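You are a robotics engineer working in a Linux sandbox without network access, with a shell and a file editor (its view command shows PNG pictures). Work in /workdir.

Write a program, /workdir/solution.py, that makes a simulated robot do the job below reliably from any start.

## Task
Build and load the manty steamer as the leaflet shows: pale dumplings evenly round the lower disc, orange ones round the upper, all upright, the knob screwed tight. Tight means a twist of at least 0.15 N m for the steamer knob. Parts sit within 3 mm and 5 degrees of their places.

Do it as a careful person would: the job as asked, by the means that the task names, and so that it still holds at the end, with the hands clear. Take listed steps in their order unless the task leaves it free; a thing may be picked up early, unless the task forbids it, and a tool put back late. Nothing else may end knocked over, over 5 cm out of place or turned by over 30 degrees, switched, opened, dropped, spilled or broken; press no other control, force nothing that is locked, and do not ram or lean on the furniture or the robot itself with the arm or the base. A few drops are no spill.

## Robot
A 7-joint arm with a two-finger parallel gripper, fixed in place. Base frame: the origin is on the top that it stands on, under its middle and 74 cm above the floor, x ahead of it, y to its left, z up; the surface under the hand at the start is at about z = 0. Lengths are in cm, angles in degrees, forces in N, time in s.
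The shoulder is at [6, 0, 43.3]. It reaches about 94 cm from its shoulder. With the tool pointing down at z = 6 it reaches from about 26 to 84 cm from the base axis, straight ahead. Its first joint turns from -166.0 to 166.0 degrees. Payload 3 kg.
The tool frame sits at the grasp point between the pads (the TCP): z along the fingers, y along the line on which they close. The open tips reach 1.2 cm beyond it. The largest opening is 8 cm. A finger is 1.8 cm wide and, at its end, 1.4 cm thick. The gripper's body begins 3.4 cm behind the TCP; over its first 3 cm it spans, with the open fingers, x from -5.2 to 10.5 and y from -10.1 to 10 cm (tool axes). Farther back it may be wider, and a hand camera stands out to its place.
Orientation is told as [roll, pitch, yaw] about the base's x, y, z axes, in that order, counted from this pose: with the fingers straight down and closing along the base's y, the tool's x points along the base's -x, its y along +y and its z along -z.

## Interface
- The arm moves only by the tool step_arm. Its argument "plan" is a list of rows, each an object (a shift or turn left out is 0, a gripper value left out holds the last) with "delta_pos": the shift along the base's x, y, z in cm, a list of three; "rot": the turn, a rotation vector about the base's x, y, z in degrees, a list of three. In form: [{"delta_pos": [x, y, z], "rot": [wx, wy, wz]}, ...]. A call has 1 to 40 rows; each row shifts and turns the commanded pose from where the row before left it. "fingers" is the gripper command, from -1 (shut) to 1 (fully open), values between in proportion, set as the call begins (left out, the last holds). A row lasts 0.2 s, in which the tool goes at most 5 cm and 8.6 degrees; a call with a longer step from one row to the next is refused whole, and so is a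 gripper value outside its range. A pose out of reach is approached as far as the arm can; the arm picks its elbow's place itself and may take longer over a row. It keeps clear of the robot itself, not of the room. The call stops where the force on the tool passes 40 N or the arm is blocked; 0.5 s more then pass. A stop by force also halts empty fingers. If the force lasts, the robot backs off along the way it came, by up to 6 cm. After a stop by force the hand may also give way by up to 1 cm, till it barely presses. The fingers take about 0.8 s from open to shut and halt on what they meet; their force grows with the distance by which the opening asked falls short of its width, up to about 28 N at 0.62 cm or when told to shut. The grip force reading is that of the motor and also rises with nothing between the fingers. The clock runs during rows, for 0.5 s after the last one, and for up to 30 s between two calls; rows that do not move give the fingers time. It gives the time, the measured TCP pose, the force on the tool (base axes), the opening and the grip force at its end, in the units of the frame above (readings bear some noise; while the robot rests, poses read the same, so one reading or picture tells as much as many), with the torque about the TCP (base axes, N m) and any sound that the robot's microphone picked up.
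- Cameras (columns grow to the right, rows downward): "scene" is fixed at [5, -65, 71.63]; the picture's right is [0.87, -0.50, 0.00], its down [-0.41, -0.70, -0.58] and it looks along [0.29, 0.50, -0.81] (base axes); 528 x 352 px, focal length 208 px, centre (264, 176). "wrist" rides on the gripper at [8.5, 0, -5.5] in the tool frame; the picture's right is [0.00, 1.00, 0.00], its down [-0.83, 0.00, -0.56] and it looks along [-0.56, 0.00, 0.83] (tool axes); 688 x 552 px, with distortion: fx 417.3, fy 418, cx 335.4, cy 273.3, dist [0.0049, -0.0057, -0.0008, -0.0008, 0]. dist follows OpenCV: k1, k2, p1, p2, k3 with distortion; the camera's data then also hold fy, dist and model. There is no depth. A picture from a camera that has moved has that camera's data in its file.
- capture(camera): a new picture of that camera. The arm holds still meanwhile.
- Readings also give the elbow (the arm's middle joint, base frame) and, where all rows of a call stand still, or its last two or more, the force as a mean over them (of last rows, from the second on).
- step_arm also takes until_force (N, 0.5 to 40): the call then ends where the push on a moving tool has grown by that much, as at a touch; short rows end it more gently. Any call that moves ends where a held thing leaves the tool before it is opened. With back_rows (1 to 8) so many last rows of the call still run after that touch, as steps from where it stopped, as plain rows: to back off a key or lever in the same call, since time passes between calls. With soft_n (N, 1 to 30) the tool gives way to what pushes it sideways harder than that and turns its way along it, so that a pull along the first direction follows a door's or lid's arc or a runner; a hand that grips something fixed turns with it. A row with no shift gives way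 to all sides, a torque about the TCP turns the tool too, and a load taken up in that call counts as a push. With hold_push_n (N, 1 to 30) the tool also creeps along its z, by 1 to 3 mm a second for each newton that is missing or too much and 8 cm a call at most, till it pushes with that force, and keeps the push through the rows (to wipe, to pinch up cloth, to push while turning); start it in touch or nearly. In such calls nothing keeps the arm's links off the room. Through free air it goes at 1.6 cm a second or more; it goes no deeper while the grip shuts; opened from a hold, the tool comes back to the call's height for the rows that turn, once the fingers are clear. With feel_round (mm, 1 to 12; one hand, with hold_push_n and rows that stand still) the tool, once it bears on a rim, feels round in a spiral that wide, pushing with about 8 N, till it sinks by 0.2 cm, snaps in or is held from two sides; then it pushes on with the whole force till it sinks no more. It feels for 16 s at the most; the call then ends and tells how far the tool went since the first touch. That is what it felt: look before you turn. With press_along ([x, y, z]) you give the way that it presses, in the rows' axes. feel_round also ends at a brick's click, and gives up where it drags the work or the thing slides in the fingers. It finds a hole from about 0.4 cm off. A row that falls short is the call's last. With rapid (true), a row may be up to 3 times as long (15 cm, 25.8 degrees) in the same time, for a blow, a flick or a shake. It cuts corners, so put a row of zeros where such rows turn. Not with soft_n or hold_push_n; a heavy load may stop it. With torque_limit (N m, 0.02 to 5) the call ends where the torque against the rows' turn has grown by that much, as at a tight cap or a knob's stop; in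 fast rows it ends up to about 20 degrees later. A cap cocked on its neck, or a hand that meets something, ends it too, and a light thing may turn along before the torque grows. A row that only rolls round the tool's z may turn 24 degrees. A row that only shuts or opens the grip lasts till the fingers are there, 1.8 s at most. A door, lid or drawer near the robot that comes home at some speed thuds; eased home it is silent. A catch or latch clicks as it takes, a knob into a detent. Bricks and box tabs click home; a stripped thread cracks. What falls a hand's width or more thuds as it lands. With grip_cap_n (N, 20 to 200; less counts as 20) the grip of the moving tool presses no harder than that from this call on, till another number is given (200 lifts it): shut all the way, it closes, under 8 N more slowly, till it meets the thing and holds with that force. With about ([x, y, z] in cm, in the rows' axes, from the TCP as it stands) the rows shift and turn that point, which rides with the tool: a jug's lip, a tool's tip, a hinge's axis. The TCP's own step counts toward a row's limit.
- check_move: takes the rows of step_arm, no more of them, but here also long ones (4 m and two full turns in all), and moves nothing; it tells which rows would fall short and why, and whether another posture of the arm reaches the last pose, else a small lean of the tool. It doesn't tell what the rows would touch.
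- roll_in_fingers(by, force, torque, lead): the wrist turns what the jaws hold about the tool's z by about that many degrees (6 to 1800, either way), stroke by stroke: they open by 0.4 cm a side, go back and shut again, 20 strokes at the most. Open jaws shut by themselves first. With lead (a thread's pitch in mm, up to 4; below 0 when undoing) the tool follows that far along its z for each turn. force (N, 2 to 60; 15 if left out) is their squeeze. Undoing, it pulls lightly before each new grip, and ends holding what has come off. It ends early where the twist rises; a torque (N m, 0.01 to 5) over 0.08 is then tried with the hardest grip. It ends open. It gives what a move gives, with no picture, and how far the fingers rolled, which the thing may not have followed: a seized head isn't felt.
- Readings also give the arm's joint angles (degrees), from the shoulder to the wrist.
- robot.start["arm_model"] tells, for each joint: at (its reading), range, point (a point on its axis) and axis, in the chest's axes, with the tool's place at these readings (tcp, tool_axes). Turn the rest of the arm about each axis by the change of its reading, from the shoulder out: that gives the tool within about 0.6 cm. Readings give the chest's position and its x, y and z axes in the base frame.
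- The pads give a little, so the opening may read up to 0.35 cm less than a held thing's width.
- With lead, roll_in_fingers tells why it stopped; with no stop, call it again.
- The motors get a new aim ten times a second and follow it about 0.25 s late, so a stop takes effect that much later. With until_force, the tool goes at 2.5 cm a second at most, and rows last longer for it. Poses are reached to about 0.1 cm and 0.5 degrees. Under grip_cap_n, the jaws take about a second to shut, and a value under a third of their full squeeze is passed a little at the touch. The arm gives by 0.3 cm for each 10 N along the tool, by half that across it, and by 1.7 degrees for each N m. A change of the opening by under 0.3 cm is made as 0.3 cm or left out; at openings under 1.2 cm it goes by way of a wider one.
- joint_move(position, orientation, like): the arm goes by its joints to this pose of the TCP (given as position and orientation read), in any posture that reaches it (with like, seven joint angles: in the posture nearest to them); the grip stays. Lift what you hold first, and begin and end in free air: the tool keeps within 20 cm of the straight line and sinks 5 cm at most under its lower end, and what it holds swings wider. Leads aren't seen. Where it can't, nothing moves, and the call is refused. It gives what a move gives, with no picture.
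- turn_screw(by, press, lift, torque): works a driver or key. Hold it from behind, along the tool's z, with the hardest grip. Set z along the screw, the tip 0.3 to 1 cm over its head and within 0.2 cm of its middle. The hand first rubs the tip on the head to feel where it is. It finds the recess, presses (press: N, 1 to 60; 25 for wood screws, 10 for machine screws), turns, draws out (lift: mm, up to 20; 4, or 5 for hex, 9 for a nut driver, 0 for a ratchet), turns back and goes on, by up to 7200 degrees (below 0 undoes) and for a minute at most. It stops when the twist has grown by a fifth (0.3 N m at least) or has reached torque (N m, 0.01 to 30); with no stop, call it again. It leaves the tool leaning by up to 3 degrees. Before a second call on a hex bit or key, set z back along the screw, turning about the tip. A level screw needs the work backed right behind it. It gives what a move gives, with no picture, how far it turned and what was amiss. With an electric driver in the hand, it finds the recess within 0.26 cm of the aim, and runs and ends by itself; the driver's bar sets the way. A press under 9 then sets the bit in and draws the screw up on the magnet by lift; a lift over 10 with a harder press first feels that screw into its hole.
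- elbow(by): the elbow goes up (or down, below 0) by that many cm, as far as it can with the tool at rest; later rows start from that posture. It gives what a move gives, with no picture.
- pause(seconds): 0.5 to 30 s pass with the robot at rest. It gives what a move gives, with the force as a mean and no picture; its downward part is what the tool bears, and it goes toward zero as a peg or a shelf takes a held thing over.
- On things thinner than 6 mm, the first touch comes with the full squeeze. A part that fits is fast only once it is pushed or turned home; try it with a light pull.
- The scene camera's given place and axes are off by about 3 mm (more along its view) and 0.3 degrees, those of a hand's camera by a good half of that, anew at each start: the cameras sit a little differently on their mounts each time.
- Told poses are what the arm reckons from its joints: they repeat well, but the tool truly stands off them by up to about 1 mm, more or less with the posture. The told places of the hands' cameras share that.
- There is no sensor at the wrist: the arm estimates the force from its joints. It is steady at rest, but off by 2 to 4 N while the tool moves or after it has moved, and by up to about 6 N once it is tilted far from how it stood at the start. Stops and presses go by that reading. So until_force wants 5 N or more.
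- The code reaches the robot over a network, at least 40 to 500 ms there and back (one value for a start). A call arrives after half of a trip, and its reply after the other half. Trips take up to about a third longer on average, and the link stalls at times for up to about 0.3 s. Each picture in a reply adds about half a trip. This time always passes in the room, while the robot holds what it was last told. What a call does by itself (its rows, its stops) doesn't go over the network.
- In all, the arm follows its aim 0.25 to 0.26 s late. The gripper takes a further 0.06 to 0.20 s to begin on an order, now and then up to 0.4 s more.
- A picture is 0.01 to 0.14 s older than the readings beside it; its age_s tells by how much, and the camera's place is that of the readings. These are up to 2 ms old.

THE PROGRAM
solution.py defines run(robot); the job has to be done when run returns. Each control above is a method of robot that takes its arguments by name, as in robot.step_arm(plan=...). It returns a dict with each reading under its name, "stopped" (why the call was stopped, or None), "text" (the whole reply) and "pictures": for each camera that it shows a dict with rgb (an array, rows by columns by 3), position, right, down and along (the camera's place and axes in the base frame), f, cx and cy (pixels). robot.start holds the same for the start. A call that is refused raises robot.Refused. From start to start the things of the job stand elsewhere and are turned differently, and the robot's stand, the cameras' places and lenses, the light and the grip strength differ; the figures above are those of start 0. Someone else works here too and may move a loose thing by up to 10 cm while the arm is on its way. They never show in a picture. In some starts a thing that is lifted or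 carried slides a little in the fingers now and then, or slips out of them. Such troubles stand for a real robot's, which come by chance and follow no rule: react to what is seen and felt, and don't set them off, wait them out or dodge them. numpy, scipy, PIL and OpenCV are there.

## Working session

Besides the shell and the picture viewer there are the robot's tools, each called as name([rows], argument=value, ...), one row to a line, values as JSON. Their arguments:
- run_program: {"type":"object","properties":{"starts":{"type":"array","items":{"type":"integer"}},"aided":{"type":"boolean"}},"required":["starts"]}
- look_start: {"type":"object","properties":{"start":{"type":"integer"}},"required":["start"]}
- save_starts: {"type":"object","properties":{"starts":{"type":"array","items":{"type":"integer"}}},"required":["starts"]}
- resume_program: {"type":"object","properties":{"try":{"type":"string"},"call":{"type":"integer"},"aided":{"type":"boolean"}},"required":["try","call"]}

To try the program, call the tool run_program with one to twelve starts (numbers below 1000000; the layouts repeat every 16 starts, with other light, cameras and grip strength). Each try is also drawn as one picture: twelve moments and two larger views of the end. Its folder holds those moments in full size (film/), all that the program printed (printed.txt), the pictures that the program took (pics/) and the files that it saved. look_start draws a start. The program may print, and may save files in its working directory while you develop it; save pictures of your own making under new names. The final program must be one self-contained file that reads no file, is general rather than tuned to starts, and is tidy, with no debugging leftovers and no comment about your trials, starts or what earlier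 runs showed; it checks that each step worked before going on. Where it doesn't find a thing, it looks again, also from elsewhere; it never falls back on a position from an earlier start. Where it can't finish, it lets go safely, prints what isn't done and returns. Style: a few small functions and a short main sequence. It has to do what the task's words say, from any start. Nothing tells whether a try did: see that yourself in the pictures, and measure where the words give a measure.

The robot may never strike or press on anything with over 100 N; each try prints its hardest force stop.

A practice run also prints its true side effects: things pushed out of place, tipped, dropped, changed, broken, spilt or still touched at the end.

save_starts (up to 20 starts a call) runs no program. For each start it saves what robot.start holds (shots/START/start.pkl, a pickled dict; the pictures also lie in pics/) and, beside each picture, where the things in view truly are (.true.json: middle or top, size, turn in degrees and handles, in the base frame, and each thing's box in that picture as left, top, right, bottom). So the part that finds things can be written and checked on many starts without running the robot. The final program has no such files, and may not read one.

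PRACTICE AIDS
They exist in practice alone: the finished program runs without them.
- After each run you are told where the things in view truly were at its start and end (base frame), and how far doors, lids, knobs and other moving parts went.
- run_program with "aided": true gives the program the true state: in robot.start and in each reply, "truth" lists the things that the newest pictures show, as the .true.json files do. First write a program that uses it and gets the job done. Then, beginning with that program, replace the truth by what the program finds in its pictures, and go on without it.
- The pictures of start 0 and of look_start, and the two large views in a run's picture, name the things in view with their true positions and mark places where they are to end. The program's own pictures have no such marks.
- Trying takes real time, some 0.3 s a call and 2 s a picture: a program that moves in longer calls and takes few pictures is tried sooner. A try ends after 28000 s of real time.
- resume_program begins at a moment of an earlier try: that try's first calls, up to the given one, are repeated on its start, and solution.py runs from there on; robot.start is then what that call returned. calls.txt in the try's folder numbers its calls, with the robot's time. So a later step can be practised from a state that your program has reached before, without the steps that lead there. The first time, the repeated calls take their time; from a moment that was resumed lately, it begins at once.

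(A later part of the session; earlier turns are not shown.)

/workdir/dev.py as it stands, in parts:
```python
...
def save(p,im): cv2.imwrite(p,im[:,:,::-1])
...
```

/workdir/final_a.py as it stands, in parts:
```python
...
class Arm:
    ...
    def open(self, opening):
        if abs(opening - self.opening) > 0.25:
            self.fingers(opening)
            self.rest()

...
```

run_program(starts=[105,218,327,430,544,657,770,883,996,1109,1222,1336], aided=false)

```text
start 105: the program ran to its end; ended at 1490 s after 843 calls; force stops 0; side effects: none; picture: runs/052_start105/film.png
truly, at the start (base frame, cm): steamer stand middle [52.7, 25.6, 7.4], turned 15.0 degrees; steamer disc middle [26.8, 36.7, 2.8], turned 4.0 degrees; meat dumpling middle [18.5, 11.0, 3.1], turned 4.0 degrees; meat dumpling middle [27.1, 11.5, 3.1], turned 54.0 degrees; meat dumpling middle [35.7, 12.4, 3.1], turned 104.0 degrees; meat dumpling middle [22.2, 18.4, 3.1], turned 154.0 degrees; meat dumpling middle [30.9, 19.0, 3.1], turned -156.0 degrees; steamer disc middle [81.2, 36.9, 2.8], turned 7.0 degrees; pumpkin dumpling middle [70.3, 10.0, 2.8], turned -28.0 degrees; pumpkin dumpling middle [77.9, 5.8, 2.8], turned 22.0 degrees; pumpkin dumpling middle [85.7, 2.1, 2.8], turned 72.0 degrees; pumpkin dumpling middle [77.4, 14.3, 2.8], turned 122.0 degrees; pumpkin dumpling middle [85.1, 10.2, 2.8], turned 172.0 degrees; steamer knob middle [60.6, 6.8, 1.9], turned -29.0 degrees; meat dumpling board middle [26.8, 15.1, 0.6], turned 4.0 degrees; steamer leaflet middle [52.0, 59.2, 13.3], turned 0.0 degrees
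truly, at the end (base frame, cm): steamer disc middle [52.7, 25.6, 5.0], turned -40.0 degrees; meat dumpling middle [56.5, 20.7, 4.4], turned 1.0 degrees; meat dumpling middle [49.4, 20.5, 4.4], turned 76.0 degrees; steamer disc middle [52.6, 25.5, 10.6], turned 49.0 degrees; pumpkin dumpling middle [58.4, 27.7, 9.7], turned -13.0 degrees; pumpkin dumpling middle [56.5, 20.7, 9.7], turned 112.0 degrees; pumpkin dumpling middle [49.2, 20.5, 9.7], turned 65.0 degrees; pumpkin dumpling middle [52.5, 31.6, 9.7], turned -163.0 degrees; pumpkin dumpling middle [46.7, 27.2, 9.7], turned 164.0 degrees; steamer knob middle [52.6, 25.6, 15.2], turned -49.0 degrees; steamer leaflet middle [52.0, 59.2, 13.3], turned 0.0 degrees; meat dumpling board middle [26.8, 15.1, 0.6], turned 4.0 degrees; pumpkin dumpling board middle [79.5, 9.0, 0.6], turned -28.0 degrees
The steamer is built and loaded, and its knob is tight.

start 218: the program ran to its end; ended at 2258 s after 1284 calls; force stops 0; side effects: none; picture: runs/052_start218/film.png
truly, at the start (base frame, cm): steamer stand middle [36.2, 11.6, 7.4], turned -117.0 degrees; steamer disc middle [41.5, 39.9, 2.8], turned -82.0 degrees; meat dumpling middle [14.2, 50.2, 3.1], turned -88.0 degrees; meat dumpling middle [14.3, 41.6, 3.1], turned -38.0 degrees; meat dumpling middle [15.0, 33.0, 3.1], turned 12.0 degrees; meat dumpling middle [21.4, 46.2, 3.1], turned 62.0 degrees; meat dumpling middle [21.7, 37.5, 3.1], turned 112.0 degrees; steamer disc middle [46.5, -13.7, 2.8], turned -86.0 degrees; pumpkin dumpling middle [21.0, -8.7, 2.8], turned -102.0 degrees; pumpkin dumpling middle [19.0, -17.1, 2.8], turned -52.0 degrees; pumpkin dumpling middle [17.5, -25.6, 2.8], turned -2.0 degrees; pumpkin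 dumpling middle [27.1, -14.4, 2.8], turned 48.0 degrees; pumpkin dumpling middle [25.2, -22.9, 2.8], turned 98.0 degrees; steamer knob middle [17.7, 9.5, 1.9], turned -119.0 degrees; meat dumpling board middle [17.9, 41.8, 0.6], turned -88.0 degrees
truly, at the end (base frame, cm): steamer disc middle [36.1, 11.6, 5.0], turned -139.0 degrees; meat dumpling middle [30.9, 15.1, 4.4], turned -121.0 degrees; meat dumpling middle [37.8, 17.6, 4.4], turned 168.0 degrees; steamer disc middle [36.1, 11.6, 10.6], turned -68.0 degrees; pumpkin dumpling middle [42.4, 11.9, 9.7], turned 45.0 degrees; pumpkin dumpling middle [38.3, 5.8, 9.7], turned -33.0 degrees; pumpkin dumpling middle [31.3, 7.6, 9.7], turned 32.0 degrees; pumpkin dumpling middle [37.8, 17.5, 9.7], turned 140.0 degrees; pumpkin dumpling middle [31.0, 15.1, 9.7], turned 95.0 degrees; steamer knob middle [36.1, 11.6, 15.2], turned -61.0 degrees; steamer leaflet middle [69.2, 13.0, 13.3], turned -90.0 degrees
Setback: the fingers began to press
Setback: the fingers began to press
Setback: the fingers began to press
Setback: the fingers began to press
Setback: the fingers began to press
Setback: the fingers began to press
Setback: the fingers began to press
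The steamer is built and loaded, and its knob is tight.

start 327: the program ran to its end; ended at 1946 s after 975 calls; force stops 0; side effects: none; picture: runs/052_start327/film.png
truly, at the start (base frame, cm): steamer stand middle [41.2, -3.6, 7.4], turned -140.0 degrees; steamer disc middle [68.3, 2.5, 2.8], turned -134.0 degrees; meat dumpling middle [56.9, 27.6, 3.1], turned -148.0 degrees; meat dumpling middle [49.5, 23.2, 3.1], turned -98.0 degrees; meat dumpling middle [42.3, 18.4, 3.1], turned -48.0 degrees; meat dumpling middle [57.0, 19.3, 3.1], turned 2.0 degrees; meat dumpling middle [49.6, 14.8, 3.1], turned 52.0 degrees; steamer disc middle [34.2, -27.9, 2.8], turned -135.0 degrees; pumpkin dumpling middle [14.5, -14.8, 2.8], turned -133.0 degrees; pumpkin dumpling middle [8.6, -21.0, 2.8], turned -83.0 degrees; pumpkin dumpling middle [2.9, -27.6, 2.8], turned -33.0 degrees; pumpkin dumpling middle [16.9, -22.7, 2.8], turned 17.0 degrees; pumpkin dumpling middle [10.9, -29.1, 2.8], turned 67.0 degrees; steamer knob middle [27.5, 9.1, 1.9], turned -148.0 degrees; steamer leaflet middle [65.2, -32.2, 13.3], turned -134.0 degrees; meat dumpling board middle [51.4, 20.2, 0.6], turned -148.0 degrees
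truly, at the end (base frame, cm): steamer disc middle [41.1, -3.6, 5.0], turned -166.0 degrees; meat dumpling middle [35.3, -5.5, 4.4], turned 96.0 degrees; meat dumpling middle [41.3, -9.7, 4.4], turned -34.0 degrees; steamer disc middle [41.1, -3.6, 10.6], turned -112.0 degrees; pumpkin dumpling middle [47.0, -5.4, 9.7], turned -92.0 degrees; pumpkin dumpling middle [41.3, -9.7, 9.7], turned -64.0 degrees; pumpkin dumpling middle [37.4, 1.3, 9.7], turned 160.0 degrees; pumpkin dumpling middle [44.7, 1.5, 9.7], turned 134.0 degrees; pumpkin dumpling middle [35.3, -5.7, 9.7], turned -26.0 degrees; steamer knob middle [41.2, -3.5, 15.2], turned 173.0 degrees; meat dumpling board middle [51.4, 20.2, 0.6], turned -148.0 degrees; steamer leaflet middle [65.2, -32.2, 13.3], turned -134.0 degrees
Setback: the orange dumpling is not where it was
Setback: the knob has slid in the fingers
The steamer is built and loaded, and its knob is tight.

start 430: the program ran to its end; ended at 2167 s after 1305 calls; force stops 0; side effects: none; picture: runs/052_start430/film.png
truly, at the start (base frame, cm): steamer stand middle [51.0, 25.1, 7.4], turned -18.0 degrees; steamer disc middle [21.5, 33.5, 2.8], turned -18.0 degrees; meat dumpling middle [16.6, 8.2, 3.1], turned -5.0 degrees; meat dumpling middle [25.1, 7.3, 3.1], turned 45.0 degrees; meat dumpling middle [33.8, 6.9, 3.1], turned 95.0 degrees; meat dumpling middle [21.4, 14.9, 3.1], turned 145.0 degrees; meat dumpling middle [30.1, 14.1, 3.1], turned -165.0 degrees; steamer disc middle [80.2, 34.6, 2.8], turned -5.0 degrees; pumpkin dumpling middle [72.3, 6.8, 2.8], turned 12.0 degrees; pumpkin dumpling middle [80.8, 8.3, 2.8], turned 62.0 degrees; pumpkin dumpling middle [89.2, 10.3, 2.8], turned 112.0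 degrees; pumpkin dumpling middle [75.1, 14.6, 2.8], turned 162.0 degrees; pumpkin dumpling middle [83.6, 16.2, 2.8], turned -148.0 degrees; steamer knob middle [60.9, 8.6, 1.9], turned -15.0 degrees; meat dumpling board middle [25.4, 10.9, 0.6], turned -5.0 degrees
truly, at the end (base frame, cm): steamer disc middle [50.8, 25.2, 5.0], turned -69.0 degrees; meat dumpling middle [44.8, 26.6, 4.4], turned -179.0 degrees; steamer disc middle [50.9, 25.1, 10.6], turned -7.0 degrees; pumpkin dumpling middle [56.6, 27.6, 9.7], turned 6.0 degrees; pumpkin dumpling middle [50.3, 31.3, 9.7], turned 144.0 degrees; pumpkin dumpling middle [44.9, 26.5, 9.7], turned 99.0 degrees; pumpkin dumpling middle [54.9, 20.6, 9.7], turned 125.0 degrees; pumpkin dumpling middle [47.7, 19.9, 9.7], turned -76.0 degrees; steamer knob middle [50.8, 25.1, 15.2], turned -40.0 degrees; steamer leaflet middle [52.6, 58.3, 13.3], turned 2.0 degrees; meat dumpling board middle [25.4, 10.9, 0.6], turned -5.0 degrees; pumpkin dumpling board middle [80.0, 11.8, 0.6], turned 12.0 degrees
Setback: the fingers began to press
Setback: the pale dumpling didn't come along
Setback: the fingers began to press
Setback: stopped in row 6: the held thing left the tool; the commanded pose is now the measured one
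Setback: the fingers began to press
The steamer is built and loaded, and its knob is tight.

start 544: the program ran to its end; ended at 1965 s after 1125 calls; force stops 0; side effects: none; picture: runs/052_start544/film.png
truly, at the start (base frame, cm): steamer stand middle [52.9, -18.7, 7.4], turned -27.0 degrees; steamer disc middle [38.3, 6.9, 2.8], turned -72.0 degrees; meat dumpling middle [17.0, -15.6, 3.1], turned -44.0 degrees; meat dumpling middle [23.1, -21.7, 3.1], turned 6.0 degrees; meat dumpling middle [29.6, -27.4, 3.1], turned 56.0 degrees; meat dumpling middle [25.0, -13.4, 3.1], turned 106.0 degrees; meat dumpling middle [31.2, -19.5, 3.1], turned 156.0 degrees; steamer disc middle [79.9, -31.0, 2.8], turned -45.0 degrees; pumpkin dumpling middle [56.1, -44.0, 2.8], turned -34.0 degrees; pumpkin dumpling middle [63.1, -49.0, 2.8], turned 16.0 degrees; pumpkin dumpling middle [70.5, -53.6, 2.8], turned 66.0 degrees; pumpkin dumpling middle [63.7, -40.5, 2.8], turned 116.0 degrees; pumpkin dumpling middle [70.8, -45.5, 2.8], turned 166.0 degrees; steamer knob middle [41.6, -31.3, 1.9], turned -28.0 degrees; meat dumpling board middle [25.6, -19.1, 0.6], turned -44.0 degrees
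truly, at the end (base frame, cm): steamer disc middle [52.7, -18.5, 5.0], turned -131.0 degrees; meat dumpling middle [50.9, -24.4, 4.4], turned -29.0 degrees; steamer disc middle [52.7, -18.4, 10.6], turned -21.0 degrees; pumpkin dumpling middle [57.6, -22.0, 9.7], turned -53.0 degrees; pumpkin dumpling middle [50.9, -24.2, 9.7], turned 62.0 degrees; pumpkin dumpling middle [46.6, -18.5, 9.7], turned 120.0 degrees; pumpkin dumpling middle [57.7, -14.8, 9.7], turned 26.0 degrees; pumpkin dumpling middle [50.7, -12.6, 9.7], turned 159.0 degrees; steamer knob middle [52.7, -18.4, 15.2], turned -56.0 degrees; steamer leaflet middle [81.9, -0.2, 13.3], turned -47.0 degrees; meat dumpling board middle [25.6, -19.1, 0.6], turned -44.0 degrees; pumpkin dumpling board middle [65.2, -46.0, 0.6], turned -34.0 degrees
Setback: it found no way there; nothing moved
Setback: the fingers began to press
Setback: the fingers began to press
The steamer is built and loaded, and its knob is tight.

start 657: the program ran to its end; ended at 2260 s after 1201 calls; force stops 0; side effects: none; picture: runs/052_start657/film.png
truly, at the start (base frame, cm): steamer stand middle [55.0, -16.1, 7.4], turned -41.0 degrees; steamer disc middle [39.9, 3.8, 2.8], turned -38.0 degrees; meat dumpling middle [17.4, -14.9, 3.1], turned -38.0 degrees; meat dumpling middle [24.1, -20.3, 3.1], turned 12.0 degrees; meat dumpling middle [31.2, -25.4, 3.1], turned 62.0 degrees; meat dumpling middle [25.2, -11.9, 3.1], turned 112.0 degrees; meat dumpling middle [32.0, -17.4, 3.1], turned 162.0 degrees; steamer disc middle [80.9, -32.0, 2.8], turned -44.0 degrees; pumpkin dumpling middle [57.4, -41.3, 2.8], turned -72.0 degrees; pumpkin dumpling middle [59.9, -49.6, 2.8], turned -22.0 degrees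; pumpkin dumpling middle [62.9, -57.7, 2.8], turned 28.0 degrees; pumpkin dumpling middle [65.5, -43.2, 2.8], turned 78.0 degrees; pumpkin dumpling middle [68.1, -51.5, 2.8], turned 128.0 degrees; steamer knob middle [48.7, -31.7, 1.9], turned -42.0 degrees; meat dumpling board middle [26.3, -17.5, 0.6], turned -38.0 degrees; pumpkin dumpling board middle [63.3, -48.5, 0.6], turned -72.0 degrees
truly, at the end (base frame, cm): steamer disc middle [55.0, -16.2, 5.0], turned -68.0 degrees; meat dumpling middle [55.0, -22.4, 4.4], turned 13.0 degrees; meat dumpling middle [49.1, -18.0, 4.4], turned -5.0 degrees; steamer disc middle [55.1, -16.2, 10.6], turned 8.0 degrees; pumpkin dumpling middle [60.8, -18.1, 9.7], turned -41.0 degrees; pumpkin dumpling middle [58.8, -11.2, 9.7], turned 10.0 degrees; pumpkin dumpling middle [49.1, -18.0, 9.7], turned 60.0 degrees; pumpkin dumpling middle [54.9, -22.4, 9.7], turned 11.0 degrees; pumpkin dumpling middle [51.5, -11.3, 9.7], turned 136.0 degrees; steamer knob middle [55.0, -16.2, 15.2], turned -58.0 degrees; steamer leaflet middle [72.9, 7.9, 13.3], turned -49.0 degrees; meat dumpling board middle [26.3, -17.5, 0.6], turned -38.0 degrees
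Setback: the fingers began to press
Setback: the pale dumpling is not where it was
Setback: the fingers began to press
Setback: the fingers began to press
Setback: the fingers began to press
The steamer is built and loaded, and its knob is tight.

start 770: the program ran to its end; ended at 2843 s after 1548 calls; force stops 0; side effects: none; picture: runs/052_start770/film.png
truly, at the start (base frame, cm): steamer stand middle [52.9, 26.9, 7.4], turned 31.0 degrees; steamer disc middle [24.0, 28.4, 2.8], turned 19.0 degrees; meat dumpling middle [18.1, -0.1, 3.1], turned -2.0 degrees; meat dumpling middle [26.7, -0.6, 3.1], turned 48.0 degrees; meat dumpling middle [35.4, -0.7, 3.1], turned 98.0 degrees; meat dumpling middle [22.7, 6.8, 3.1], turned 148.0 degrees; meat dumpling middle [31.4, 6.4, 3.1], turned -162.0 degrees; steamer disc middle [77.0, 37.2, 2.8], turned 2.0 degrees; pumpkin dumpling middle [73.8, 3.0, 2.8], turned 21.0 degrees; pumpkin dumpling middle [81.9, 5.9, 2.8], turned 71.0 degrees; pumpkin dumpling middle [89.9, 9.2, 2.8], turned 121.0 degrees; pumpkin dumpling middle [75.3, 11.2, 2.8], turned 171.0 degrees; pumpkin dumpling middle [83.5, 14.2, 2.8], turned -139.0 degrees; steamer knob middle [48.5, 7.3, 1.9], turned -30.0 degrees; pumpkin dumpling board middle [80.6, 9.2, 0.6], turned 21.0 degrees; meat dumpling board middle [26.9, 3.0, 0.6], turned -2.0 degrees
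truly, at the end (base frame, cm): steamer disc middle [52.9, 26.9, 5.0], turned -28.0 degrees; meat dumpling middle [47.0, 28.6, 4.4], turned -86.0 degrees; steamer disc middle [52.9, 26.9, 10.6], turned -15.0 degrees; pumpkin dumpling middle [58.7, 29.1, 9.7], turned -19.0 degrees; pumpkin dumpling middle [52.7, 33.0, 9.7], turned -102.0 degrees; pumpkin dumpling middle [47.1, 28.5, 9.7], turned 105.0 degrees; pumpkin dumpling middle [56.7, 22.2, 9.7], turned 141.0 degrees; pumpkin dumpling middle [49.5, 21.8, 9.7], turned -52.0 degrees; steamer knob middle [52.8, 26.9, 15.2], turned -51.0 degrees; steamer leaflet middle [52.0, 59.2, 13.3], turned 0.0 degrees
Setback: the arm fell short
Setback: the fingers began to press
Setback: the arm fell short
Setback: the pale dumpling didn't come along
Setback: the fingers began to press
Setback: the fingers began to press
Setback: the fingers began to press
The steamer is built and loaded, and its knob is tight.

start 883: the program ran to its end; ended at 2103 s after 1192 calls; force stops 0; side effects: none; picture: runs/052_start883/film.png
truly, at the start (base frame, cm): steamer stand middle [53.9, 24.1, 7.4], turned -28.0 degrees; steamer disc middle [22.9, 33.1, 2.8], turned -2.0 degrees; meat dumpling middle [18.6, 9.1, 3.1], turned -9.0 degrees; meat dumpling middle [27.0, 7.6, 3.1], turned 41.0 degrees; meat dumpling middle [35.7, 6.6, 3.1], turned 91.0 degrees; meat dumpling middle [23.9, 15.5, 3.1], turned 141.0 degrees; meat dumpling middle [32.5, 14.1, 3.1], turned -169.0 degrees; steamer disc middle [81.9, 35.5, 2.8], turned 14.0 degrees; pumpkin dumpling middle [71.1, 9.3, 2.8], turned -16.0 degrees; pumpkin dumpling middle [79.3, 6.8, 2.8], turned 34.0 degrees; pumpkin dumpling middle [87.7, 4.7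, 2.8], turned 84.0 degrees; pumpkin dumpling middle [77.1, 15.0, 2.8], turned 134.0 degrees; pumpkin dumpling middle [85.5, 12.5, 2.8], turned -176.0 degrees; steamer knob middle [58.1, 8.3, 1.9], turned -9.0 degrees; meat dumpling board middle [27.6, 11.2, 0.6], turned -9.0 degrees; pumpkin dumpling board middle [80.3, 10.3, 0.6], turned -16.0 degrees
truly, at the end (base frame, cm): steamer stand middle [54.0, 24.1, 7.4], turned -28.0 degrees; steamer disc middle [54.0, 24.1, 5.0], turned -46.0 degrees; meat dumpling middle [18.6, 9.1, 3.1], turned -9.0 degrees; meat dumpling middle [53.1, 30.2, 4.4], turned 85.0 degrees; meat dumpling middle [47.8, 25.1, 4.4], turned -172.0 degrees; meat dumpling middle [20.1, 13.4, 3.1], turned 105.0 degrees; meat dumpling middle [51.2, 18.7, 4.4], turned 72.0 degrees; steamer disc middle [81.9, 35.5, 2.8], turned 14.0 degrees; pumpkin dumpling middle [71.1, 9.3, 2.8], turned -16.0 degrees; pumpkin dumpling middle [79.3, 6.8, 2.8], turned 34.0 degrees; pumpkin dumpling middle [87.7, 4.7, 2.8], turned 84.0 degrees; pumpkin dumpling middle [77.1, 15.0, 2.8], turned 134.0 degrees; pumpkin dumpling middle [85.5, 12.5, 2.8], turned -176.0 degrees; steamer knob middle [58.1, 8.3, 1.9], turned -9.0 degrees; meat dumpling board middle [27.6, 11.2, 0.6], turned -9.0 degrees
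Setback: the fingers began to press
Setback: the pale dumpling didn't come along
Setback: the pale dumpling is not where it was
Setback: the pale dumpling is not where it was
Setback: the pale dumpling is not where it was
Setback: the pale dumpling is not where it was
Setback: the pale dumpling is not where it was
Setback: the pale dumpling is not where it was
Setback: the pale dumpling is not where it was
Setback: the pale dumpling is not where it was
Setback: the pale dumpling is not where it was
Setback: the pale dumpling is not where it was
Setback: the pale dumpling is not where it was
Setback: the pale dumpling is not where it was
Setback: the pale dumpling is not where it was
Setback: the pale dumpling is not where it was
Setback: the pale dumpling is not where it was
Setback: the pale dumpling is not where it was
Setback: the pale dumpling is not where it was
Setback: the pale dumpling is not where it was
Not done: pale dumplings, upper disc, orange dumplings, knob upright, knob on the rod, knob tight

start 996: the program ran to its end; ended at 2109 s after 1225 calls; force stops 0; side effects: none; picture: runs/052_start996/film.png
truly, at the start (base frame, cm): steamer stand middle [48.1, 21.7, 7.4], turned -2.0 degrees; steamer disc middle [26.6, 35.2, 2.8], turned 7.0 degrees; meat dumpling middle [23.0, -0.2, 3.1], turned -5.0 degrees; meat dumpling middle [31.5, -1.1, 3.1], turned 45.0 degrees; meat dumpling middle [40.2, -1.5, 3.1], turned 95.0 degrees; meat dumpling middle [27.8, 6.6, 3.1], turned 145.0 degrees; meat dumpling middle [36.5, 5.7, 3.1], turned -165.0 degrees; steamer disc middle [78.9, 36.9, 2.8], turned -4.0 degrees; pumpkin dumpling middle [68.8, 9.6, 2.8], turned -16.0 degrees; pumpkin dumpling middle [77.0, 7.0, 2.8], turned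 34.0 degrees; pumpkin dumpling middle [85.4, 4.8, 2.8], turned 84.0 degrees; pumpkin dumpling middle [74.9, 15.2, 2.8], turned 134.0 degrees; pumpkin dumpling middle [83.3, 12.7, 2.8], turned -176.0 degrees; steamer knob middle [54.0, 6.1, 1.9], turned -30.0 degrees; meat dumpling board middle [31.8, 2.5, 0.6], turned -5.0 degrees; pumpkin dumpling board middle [78.0, 10.4, 0.6], turned -16.0 degrees
truly, at the end (base frame, cm): steamer disc middle [48.1, 21.7, 5.0], turned -30.0 degrees; steamer disc middle [48.1, 21.7, 10.6], turned 39.0 degrees; pumpkin dumpling middle [53.7, 24.4, 9.7], turned 88.0 degrees; pumpkin dumpling middle [47.3, 27.7, 9.7], turned -151.0 degrees; pumpkin dumpling middle [42.1, 22.7, 9.7], turned 113.0 degrees; pumpkin dumpling middle [52.4, 17.3, 9.7], turned 141.0 degrees; pumpkin dumpling middle [45.3, 16.4, 9.7], turned -58.0 degrees; steamer knob middle [48.1, 21.7, 15.2], turned -41.0 degrees; meat dumpling board middle [31.8, 2.5, 0.6], turned -5.0 degrees; steamer leaflet middle [52.8, 59.1, 13.3], turned 0.0 degrees; pumpkin dumpling board middle [78.0, 10.4, 0.6], turned -16.0 degrees
Setback: the arm fell short
Setback: the arm fell short
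Setback: the arm fell short
Setback: the arm fell short
Setback: the arm fell short
Setback: the arm fell short
Setback: the pale dumpling has slipped out of the fingers
The steamer is built and loaded, and its knob is tight.

start 1109: the program ran to its end; ended at 1740 s after 1024 calls; force stops 0; side effects: none; picture: runs/052_start1109/film.png
truly, at the start (base frame, cm): steamer stand middle [55.7, -17.4, 7.4], turned -31.0 degrees; steamer disc middle [41.1, 9.3, 2.8], turned -55.0 degrees; meat dumpling middle [19.3, -6.8, 3.1], turned -45.0 degrees; meat dumpling middle [25.3, -13.0, 3.1], turned 5.0 degrees; meat dumpling middle [31.7, -18.9, 3.1], turned 55.0 degrees; meat dumpling middle [27.4, -4.8, 3.1], turned 105.0 degrees; meat dumpling middle [33.5, -10.9, 3.1], turned 155.0 degrees; steamer disc middle [80.7, -29.1, 2.8], turned -52.0 degrees; pumpkin dumpling middle [56.9, -44.3, 2.8], turned -56.0 degrees; pumpkin dumpling middle [61.6, -51.5, 2.8], turned -6.0 degrees; pumpkin dumpling middle [66.7, -58.5, 2.8], turned 44.0 degrees; pumpkin dumpling middle [65.2, -43.8, 2.8], turned 94.0 degrees; pumpkin dumpling middle [70.0, -51.1, 2.8], turned 144.0 degrees; steamer knob middle [41.8, -29.1, 1.9], turned -73.0 degrees; meat dumpling board middle [27.8, -10.4, 0.6], turned -45.0 degrees
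truly, at the end (base frame, cm): steamer disc middle [55.5, -17.2, 5.0], turned -112.0 degrees; meat dumpling middle [54.1, -23.2, 4.4], turned -29.0 degrees; meat dumpling middle [49.4, -17.7, 4.4], turned 23.0 degrees; steamer disc middle [55.6, -17.2, 10.6], turned -27.0 degrees; pumpkin dumpling middle [60.9, -20.3, 9.7], turned -60.0 degrees; pumpkin dumpling middle [54.1, -23.1, 9.7], turned 42.0 degrees; pumpkin dumpling middle [53.1, -11.6, 9.7], turned 25.0 degrees; pumpkin dumpling middle [60.2, -13.1, 9.7], turned 91.0 degrees; pumpkin dumpling middle [49.4, -17.7, 9.7], turned -153.0 degrees; steamer knob middle [55.6, -17.2, 15.2], turned -98.0 degrees; steamer leaflet middle [78.6, 5.1, 13.3], turned -45.0 degrees; meat dumpling board middle [27.8, -10.4, 0.6], turned -45.0 degrees
Setback: the fingers began to press
Setback: the fingers began to press
The steamer is built and loaded, and its knob is tight.

start 1222: the program ran to its end; ended at 1666 s after 958 calls; force stops 0; side effects: none; picture: runs/052_start1222/film.png
truly, at the start (base frame, cm): steamer stand middle [56.6, -18.9, 7.4], turned -59.0 degrees; steamer disc middle [38.9, 0.0, 2.8], turned -74.0 degrees; meat dumpling middle [20.2, -18.1, 3.1], turned -49.0 degrees; meat dumpling middle [25.6, -24.8, 3.1], turned 1.0 degrees; meat dumpling middle [31.5, -31.2, 3.1], turned 51.0 degrees; meat dumpling middle [28.4, -16.8, 3.1], turned 101.0 degrees; meat dumpling middle [34.0, -23.4, 3.1], turned 151.0 degrees; steamer disc middle [81.2, -32.5, 2.8], turned -49.0 degrees; pumpkin dumpling middle [57.2, -42.8, 2.8], turned -59.0 degrees; pumpkin dumpling middle [61.5, -50.2, 2.8], turned -9.0 degrees; pumpkin dumpling middle [66.3, -57.5, 2.8], turned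 41.0 degrees; pumpkin dumpling middle [65.5, -42.8, 2.8], turned 91.0 degrees; pumpkin dumpling middle [69.9, -50.2, 2.8], turned 141.0 degrees; steamer knob middle [47.9, -36.2, 1.9], turned -64.0 degrees; meat dumpling board middle [28.4, -22.4, 0.6], turned -49.0 degrees
truly, at the end (base frame, cm): steamer disc middle [56.6, -18.7, 5.0], turned -110.0 degrees; meat dumpling middle [53.8, -13.2, 4.4], turned -178.0 degrees; steamer disc middle [56.5, -18.7, 10.6], turned -9.0 degrees; pumpkin dumpling middle [62.1, -21.5, 9.7], turned -49.0 degrees; pumpkin dumpling middle [55.6, -24.9, 9.7], turned 54.0 degrees; pumpkin dumpling middle [50.5, -19.8, 9.7], turned 95.0 degrees; pumpkin dumpling middle [60.9, -14.2, 9.7], turned 61.0 degrees; pumpkin dumpling middle [53.6, -13.3, 9.7], turned 151.0 degrees; steamer knob middle [56.5, -18.7, 15.2], turned -82.0 degrees; steamer leaflet middle [76.7, 2.8, 13.3], turned -45.0 degrees; meat dumpling board middle [28.4, -22.4, 0.6], turned -49.0 degrees; pumpkin dumpling board middle [64.6, -48.4, 0.6], turned -59.0 degrees
The steamer is built and loaded, and its knob is tight.

start 1336: the program ran to its end; ended at 1567 s after 889 calls; force stops 0; side effects: none; picture: runs/052_start1336/film.png
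truly, at the start (base frame, cm): steamer stand middle [52.6, -17.3, 7.4], turned -34.0 degrees; steamer disc middle [38.9, 4.7, 2.8], turned -65.0 degrees; meat dumpling middle [17.9, -16.3, 3.1], turned -46.0 degrees; meat dumpling middle [23.7, -22.6, 3.1], turned 4.0 degrees; meat dumpling middle [29.9, -28.7, 3.1], turned 54.0 degrees; meat dumpling middle [26.0, -14.5, 3.1], turned 104.0 degrees; meat dumpling middle [31.9, -20.8, 3.1], turned 154.0 degrees; steamer disc middle [81.6, -35.6, 2.8], turned -78.0 degrees; pumpkin dumpling middle [53.2, -44.7, 2.8], turned -53.0 degrees; pumpkin dumpling middle [58.2, -51.8, 2.8], turned -3.0 degrees; pumpkin dumpling middle [63.6, -58.6, 2.8], turned 47.0 degrees; pumpkin dumpling middle [61.5, -43.9, 2.8], turned 97.0 degrees; pumpkin dumpling middle [66.6, -51.0, 2.8], turned 147.0 degrees; steamer knob middle [39.3, -33.5, 1.9], turned -75.0 degrees; meat dumpling board middle [26.3, -20.1, 0.6], turned -46.0 degrees; pumpkin dumpling board middle [61.1, -49.6, 0.6], turned -53.0 degrees
truly, at the end (base frame, cm): steamer disc middle [52.7, -17.3, 5.0], turned -112.0 degrees; meat dumpling middle [50.2, -11.7, 4.4], turned -179.0 degrees; steamer disc middle [52.7, -17.3, 10.6], turned -28.0 degrees; pumpkin dumpling middle [58.0, -20.5, 9.7], turned -55.0 degrees; pumpkin dumpling middle [57.4, -13.3, 9.7], turned 56.0 degrees; pumpkin dumpling middle [50.2, -11.8, 9.7], turned 35.0 degrees; pumpkin dumpling middle [51.3, -23.4, 9.7], turned 80.0 degrees; pumpkin dumpling middle [46.5, -17.9, 9.7], turned -148.0 degrees; steamer knob middle [52.7, -17.3, 15.2], turned -98.0 degrees; steamer leaflet middle [78.2, 4.5, 13.3], turned -47.0 degrees; meat dumpling board middle [26.3, -20.1, 0.6], turned -46.0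 degrees
The steamer is built and loaded, and its knob is tight.
```

View /workdir/runs/052_start883/film.png

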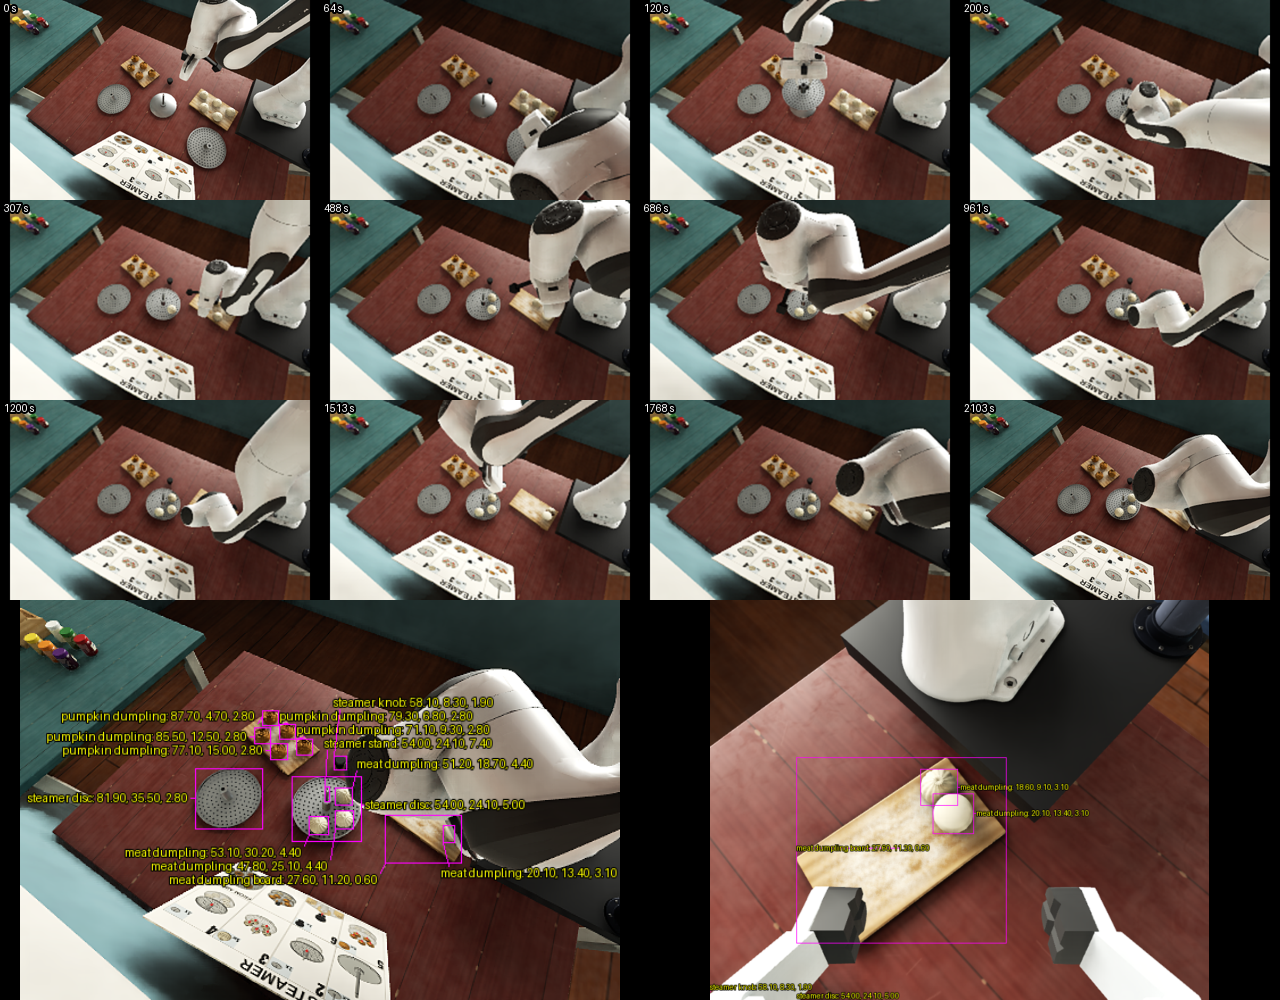

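```bash
cd /workdir; ls runs/052_start883/pics | grep png | tr '\n' ' ' | cut -c1-1500; echo; cat runs/052_start883/pics/003_wrist.json | head -c 900; echo; grep -n capture runs/052_start883/calls.txt | awk '{print $1}' | cut -d: -f2 | tr '\n' ' ' | cut -c1-900
```

```text
000_scene.png 000_wrist.png 003_wrist.png 006_wrist.png 008_wrist.png 010_wrist.png 013_wrist.png 015_wrist.png 017_wrist.png 019_wrist.png 022_wrist.png 024_wrist.png 026_wrist.png 029_wrist.png 033_wrist.png 038_wrist.png 043_wrist.png 048_wrist.png 056_wrist.png 063_wrist.png 076_wrist.png 080_wrist.png 084_wrist.png 092_wrist.png 099_wrist.png 1001_wrist.png 1003_wrist.png 1005_wrist.png 1007_wrist.png 1009_wrist.png 1011_wrist.png 1013_wrist.png 1015_wrist.png 1017_wrist.png 1019_wrist.png 1021_wrist.png 1023_wrist.png 1027_wrist.png 1035_wrist.png 1042_wrist.png 1045_wrist.png 1047_wrist.png 1049_wrist.png 1051_wrist.png 1053_wrist.png 1055_wrist.png 1057_wrist.png 1059_wrist.png 1061_wrist.png 1063_wrist.png 1065_wrist.png 1067_wrist.png 1070_wrist.png 1079_wrist.png 1086_wrist.png 1089_wrist.png 108_wrist.png 1091_wrist.png 1093_wrist.png 1095_wrist.png 1097_wrist.png 1099_wrist.png 1101_wrist.png 1103_wrist.png 1105_wrist.png 1107_wrist.png 1109_wrist.png 1111_wrist.png 1114_wrist.png 1122_wrist.png 1130_wrist.png 1133_wrist.png 1135_wrist.png 1137_wrist.png 1139_wrist.png 1141_wrist.png 1143_wrist.png 1145_wrist.png 1147_wrist.png 1149_wrist.png 1151_wrist.png 1153_wrist.png 1155_wrist.png 1158_wrist.png 1166_wrist.png 1173_wrist.png 1176_wrist.png 1178_wrist.png 1180_wrist.png 1183_wrist.png 1185_wrist.png 1187_wrist.png 1189_wrist.png 1191_wrist.png 1193_wrist.png 1195_wrist.png 1197_wrist.png 1199_wrist.png 1202_wrist.png 1210_wrist.png 1217_wrist.png 1220_wrist.

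{"position": [15.13, -27.94, 53.11], "right": [0.9522, 0.3053, -0.0021], "down": [0.3047, -0.9494, 0.077], "along": [0.0215, -0.074, -0.997], "f": 417.3, "cx": 335.4, "cy": 273.3, "fy": 418.0, "dist": [0.0049, -0.0057, -0.0008, -0.0008, 0], "model": "radial", "age_s": 0.057}
3 5 7 9 11 13 15 17 19 21 23 25 28 32 36 40 46 52 63 66 70 76 82 90 118 131 139 167 180 188 216 229 237 257 260 262 264 266 268 270 272 274 276 278 280 282 285 293 325 328 330 332 334 336 338 340 342 344 346 348 350 353 361 389 402 410 438 451 459 466 469 471 473 475 477 479 481 483 485 487 489 491 494 502 509 512 514 516 518 520 522 524 526 528 530 532 534 537 545 552 555 557 559 561 563 565 567 569 571 573 575 577 580 588 595 598 600 602 604 606 608 610 612 614 616 618 620 623 631 638 641 643 645 647 649 651 653 655 657 659 661 663 666 674 681 684 686 688 690 692 694 696 698 700 702 704 706 709 717 724 727 729 731 733 735 737 739 741 743 745 747 749 752 760 767 770 772 774 776 778 780 782 784 786 788 790 792 795 803 810 813 815 817 819 821 823 825 827 829 831 833 835 838 846 853 856 858 860 862 864 866 868 870 872 874 876 878 881 889 896 899 901 903 905 907 909 911 913 915 917 919 921 
```

```bash
cd /workdir && python - <<'E'
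import glob,re
from PIL import Image, ImageDraw
fs=sorted(glob.glob('runs/052_start883/pics/*_wrist.png'), key=lambda f:int(re.findall(r'(\d+)_wrist',f)[0]))
print(len(fs))
caps=[int(l.split()[0]) for l in open('runs/052_start883/calls.txt') if 'capture' in l]
m=dict(zip(caps,fs[1:])); 
sel=[438,451,459,466,469,502,545,588]
print([m[c] for c in sel])
im=Image.new('RGB',(4*516,2*414))
for i,c in enumerate(sel):
    p=Image.open(m[c]).resize((516,414)); ImageDraw.Draw(p).text((5,5),str(c),fill=(255,255,0)); im.paste(p,(i%4*516,i//4*414))
im.save('/tmp/a.png')
E
sed -n 451,468p runs/052_start883/calls.txt; sed -n 380,412p runs/052_start883/calls.txt | tr '\n' ';'
```

```text
325
['runs/052_start883/pics/481_wrist.png', 'runs/052_start883/pics/495_wrist.png', 'runs/052_start883/pics/503_wrist.png', 'runs/052_start883/pics/510_wrist.png', 'runs/052_start883/pics/513_wrist.png', 'runs/052_start883/pics/548_wrist.png', 'runs/052_start883/pics/593_wrist.png', 'runs/052_start883/pics/637_wrist.png']
451 691.9 s capture
452 696.0 s step_arm
453 697.7 s joint_move
454 697.8 s check_move
455 699.4 s step_arm
456 700.1 s step_arm
457 700.9 s joint_move
458 704.1 s step_arm
459 704.1 s capture
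460 706.3 s step_arm
461 709.1 s step_arm
462 710.2 s step_arm
463 711.0 s step_arm
464 713.1 s joint_move
465 716.0 s step_arm
466 716.1 s capture
467 718.4 s step_arm
468 721.8 s joint_move
380 595.1 s step_arm;381 596.6 s step_arm;382 603.4 s step_arm;383 604.1 s step_arm;384 604.9 s step_arm;385 605.7 s step_arm;386 606.4 s step_arm;387 607.2 s step_arm;388 607.9 s step_arm;389 608.0 s capture;390 611.4 s step_arm;391 612.5 s step_arm;392 613.7 s step_arm;393 614.9 s step_arm;394 615.8 s step_arm;395 616.5 s step_arm;396 618.7 s step_arm;397 619.6 s step_arm;398 620.4 s step_arm;399 623.4 s step_arm;400 629.0 s joint_move;401 631.6 s step_arm;402 631.6 s capture;403 635.5 s step_arm;404 639.0 s joint_move;405 639.1 s check_move;406 641.0 s step_arm;407 641.7 s step_arm;408 642.5 s joint_move;409 645.2 s step_arm;410 645.3 s capture;411 646.7 s step_arm;412 649.2 s step_arm;
```

View /tmp/a.png

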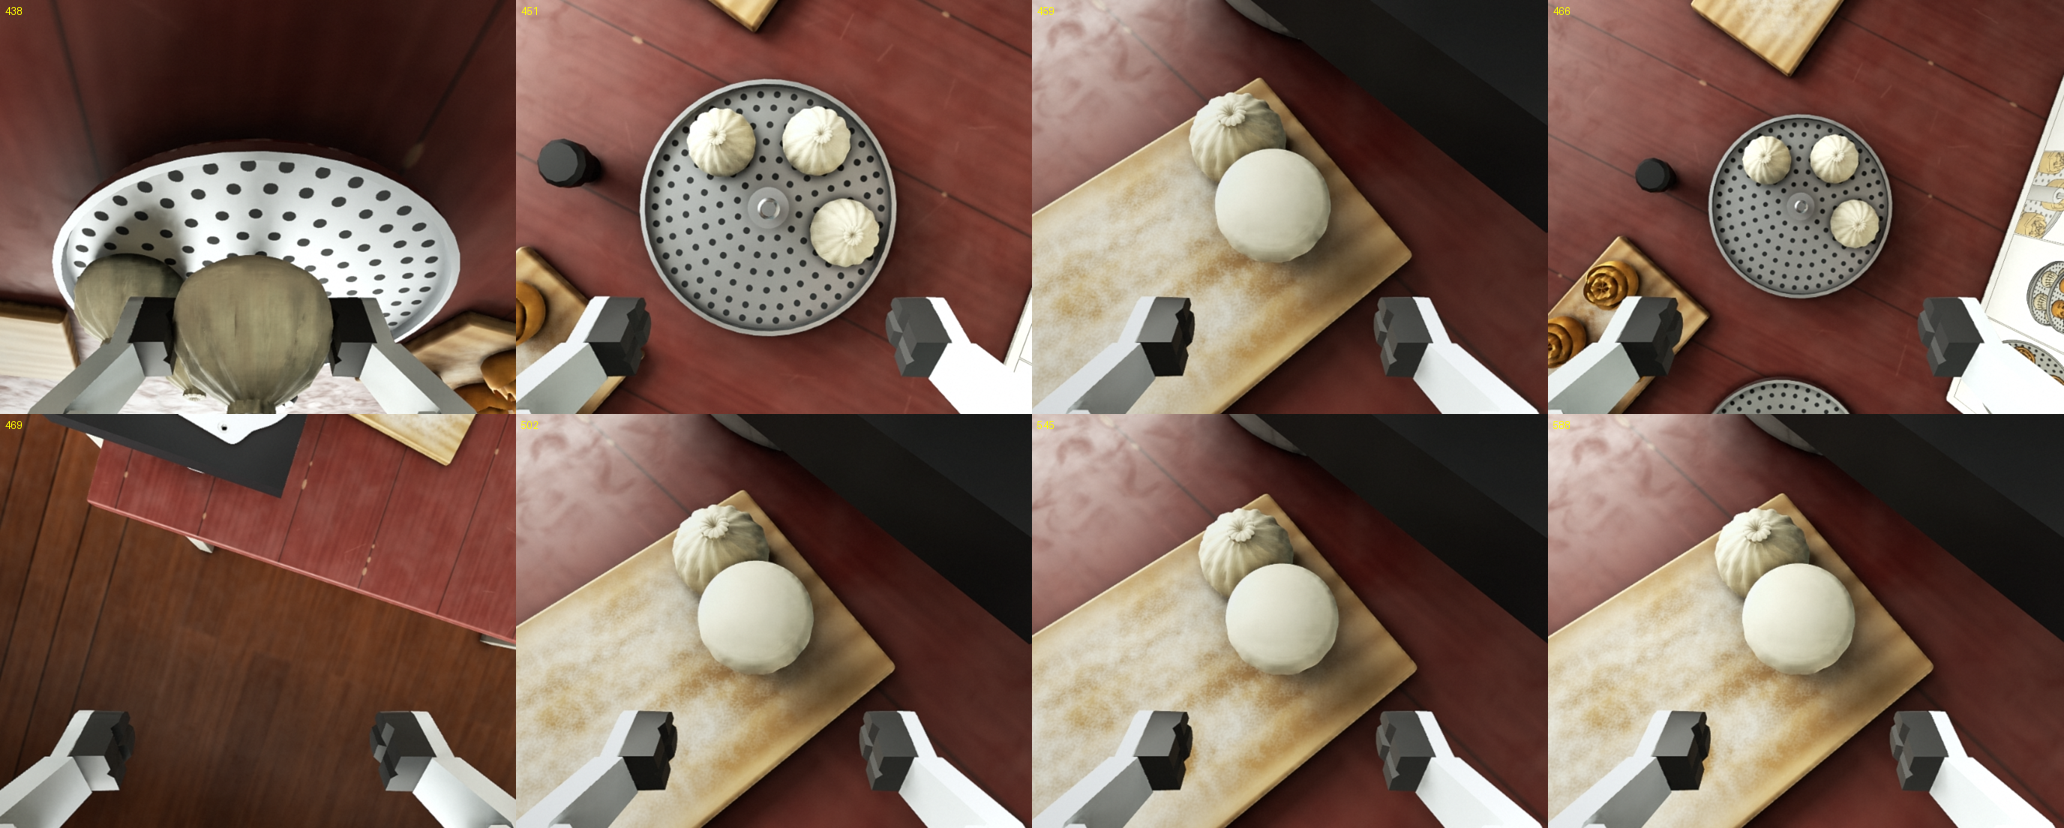

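```bash
cd /workdir && cat > mont.py <<'E'
import glob,re,sys
from PIL import Image, ImageDraw
d='runs/'+sys.argv[1]
fs=sorted(glob.glob(d+'/pics/*_wrist.png'), key=lambda f:int(re.findall(r'(\d+)_wrist',f)[0]))
caps=[int(l.split()[0]) for l in open(d+'/calls.txt') if 'capture' in l]
m=dict(zip(caps,fs[1:])); sel=list(map(int,sys.argv[2:]))
im=Image.new('RGB',(4*430,345*((len(sel)+3)//4)))
for i,c in enumerate(sel):
    p=Image.open(m[c]).resize((430,345)); ImageDraw.Draw(p).text((5,5),str(c),fill=(255,255,0)); im.paste(p,(i%4*430,i//4*345))
im.save('/tmp/a.png')
E
python mont.py 052_start883 229 237 257 285 293 325 334 336; sed -n 237,257p runs/052_start883/calls.txt | tr '\n' ';'; echo; sed -n 293,325p runs/052_start883/calls.txt | tr '\n' ';'
```

```text
237 351.6 s capture;238 353.1 s step_arm;239 355.6 s step_arm;240 356.8 s step_arm;241 357.9 s step_arm;242 359.1 s step_arm;243 360.0 s step_arm;244 361.3 s step_arm;245 362.0 s step_arm;246 362.8 s step_arm;247 363.8 s step_arm;248 365.2 s step_arm;249 366.1 s step_arm;250 366.9 s step_arm;251 369.0 s step_arm;252 372.2 s step_arm;253 373.1 s step_arm;254 373.9 s step_arm;255 378.7 s joint_move;256 380.7 s step_arm;257 380.7 s capture;
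293 457.3 s capture;294 458.7 s step_arm;295 461.3 s step_arm;296 462.5 s step_arm;297 463.4 s step_arm;298 464.7 s step_arm;299 465.4 s step_arm;300 466.2 s step_arm;301 467.4 s step_arm;302 468.1 s step_arm;303 468.9 s step_arm;304 471.1 s step_arm;305 471.9 s step_arm;306 472.6 s step_arm;307 473.4 s step_arm;308 474.1 s step_arm;309 474.9 s step_arm;310 475.6 s step_arm;311 476.4 s step_arm;312 477.1 s step_arm;313 477.9 s step_arm;314 478.6 s step_arm;315 479.4 s step_arm;316 480.2 s step_arm;317 481.3 s step_arm;318 482.1 s step_arm;319 484.2 s step_arm;320 487.0 s step_arm;321 488.1 s step_arm;322 488.9 s step_arm;323 493.7 s joint_move;324 495.7 s step_arm;325 495.7 s capture;
```

View /tmp/a.png

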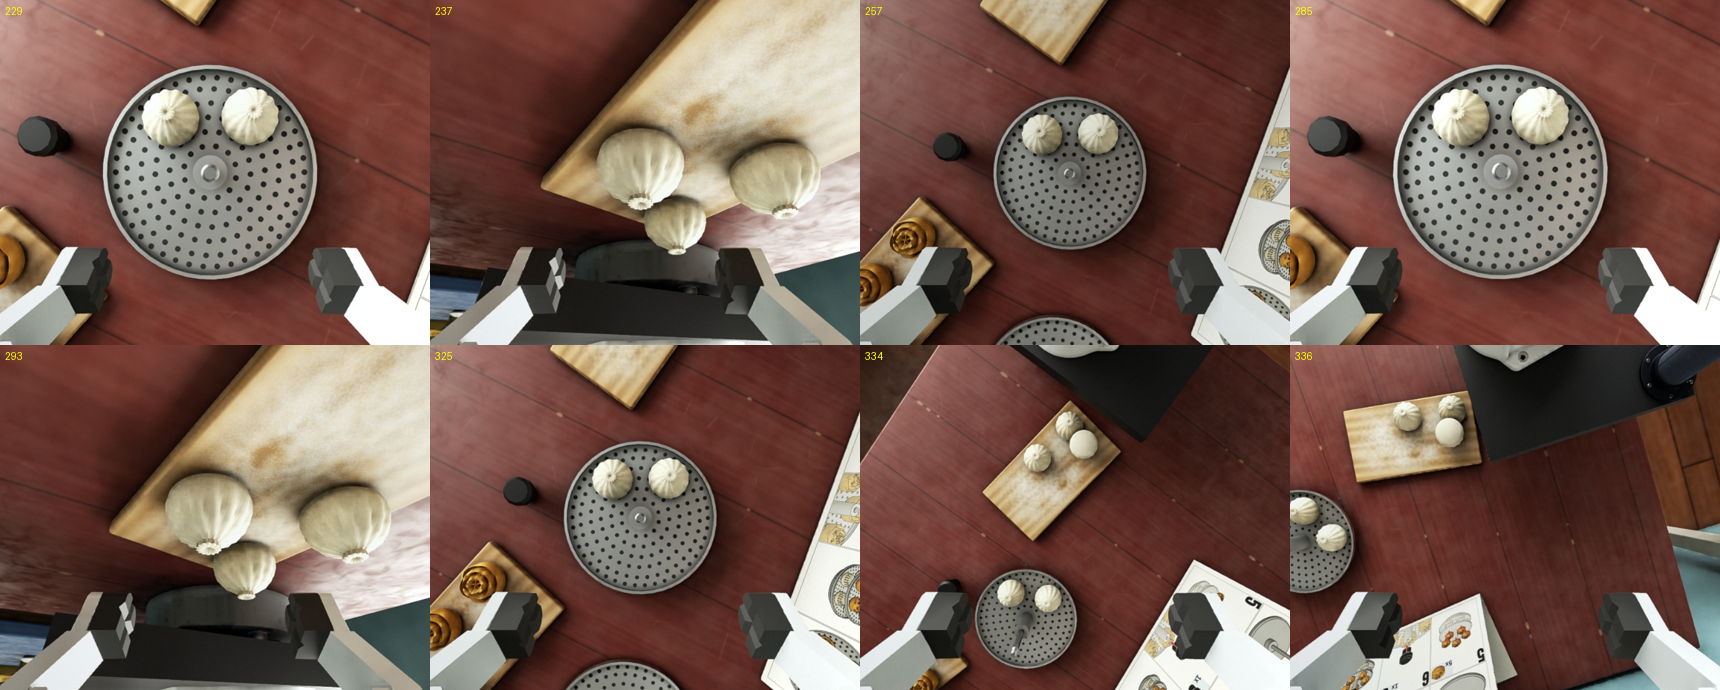

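```bash
cd /workdir && cat src_051/[a-z]_*.py > solution.py && grep -h "JAW EVENT" runs/04[4-9]*/printed.txt | cut -c1-170 | head -40; for r in 044 047 049; do echo $r $(cat runs/${r}_*/printed.txt | grep -c "JAW EVENT") $(cat runs/${r}_*/printed.txt | grep -c "  jaw ") ; done
```

```text
[298/36]      JAW EVENT 5.36 (5.08, 0.3) (5.08, 0.1) (4.28, 8.4)
[202/31]      JAW EVENT 5.28 (5.0, 0.1) (5.0, 0.0) (4.13, 7.9)
[595/72]      JAW EVENT 5.28 (5.04, 1.1) (5.04, 1.3) (4.38, 0.3)
[441/61]      JAW EVENT 5.39 (5.13, 0.7) (5.13, 0.3) (4.29, 8.8)
[501/64]      JAW EVENT 5.39 (5.12, 1.0) (5.12, 0.7) (4.12, 9.2)
[556/79]      JAW EVENT 5.3 (5.02, 0.7) (5.02, 0.7) (4.19, 3.1)
[161/29]      JAW EVENT 5.3 (4.99, 0.1) (4.99, 0.3) (4.06, 8.1)
[288/37]      JAW EVENT 5.3 (5.02, 0.0) (5.02, 0.5) (4.54, 3.3)
[470/64]      JAW EVENT 5.3 (5.02, 1.1) (5.02, 0.8) (4.16, 11.5)
[343/39]      JAW EVENT 5.29 (5.0, 0.1) (5.0, 0.0) (4.18, 9.3)
[385/47]      JAW EVENT 5.34 (5.11, 1.5) (5.11, 0.9) (4.17, 10.4)
[434/59]      JAW EVENT 5.38 (5.1, 0.8) (5.12, 0.8) (4.34, 8.7)
[632/83]      JAW EVENT 5.38 (5.09, 0.0) (5.09, 0.1) (4.27, 7.9)
[684/98]      JAW EVENT 5.3 (5.06, 1.1) (5.06, 1.1) (4.29, 9.2)
044 0 0
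047 7 126
049 7 140
```

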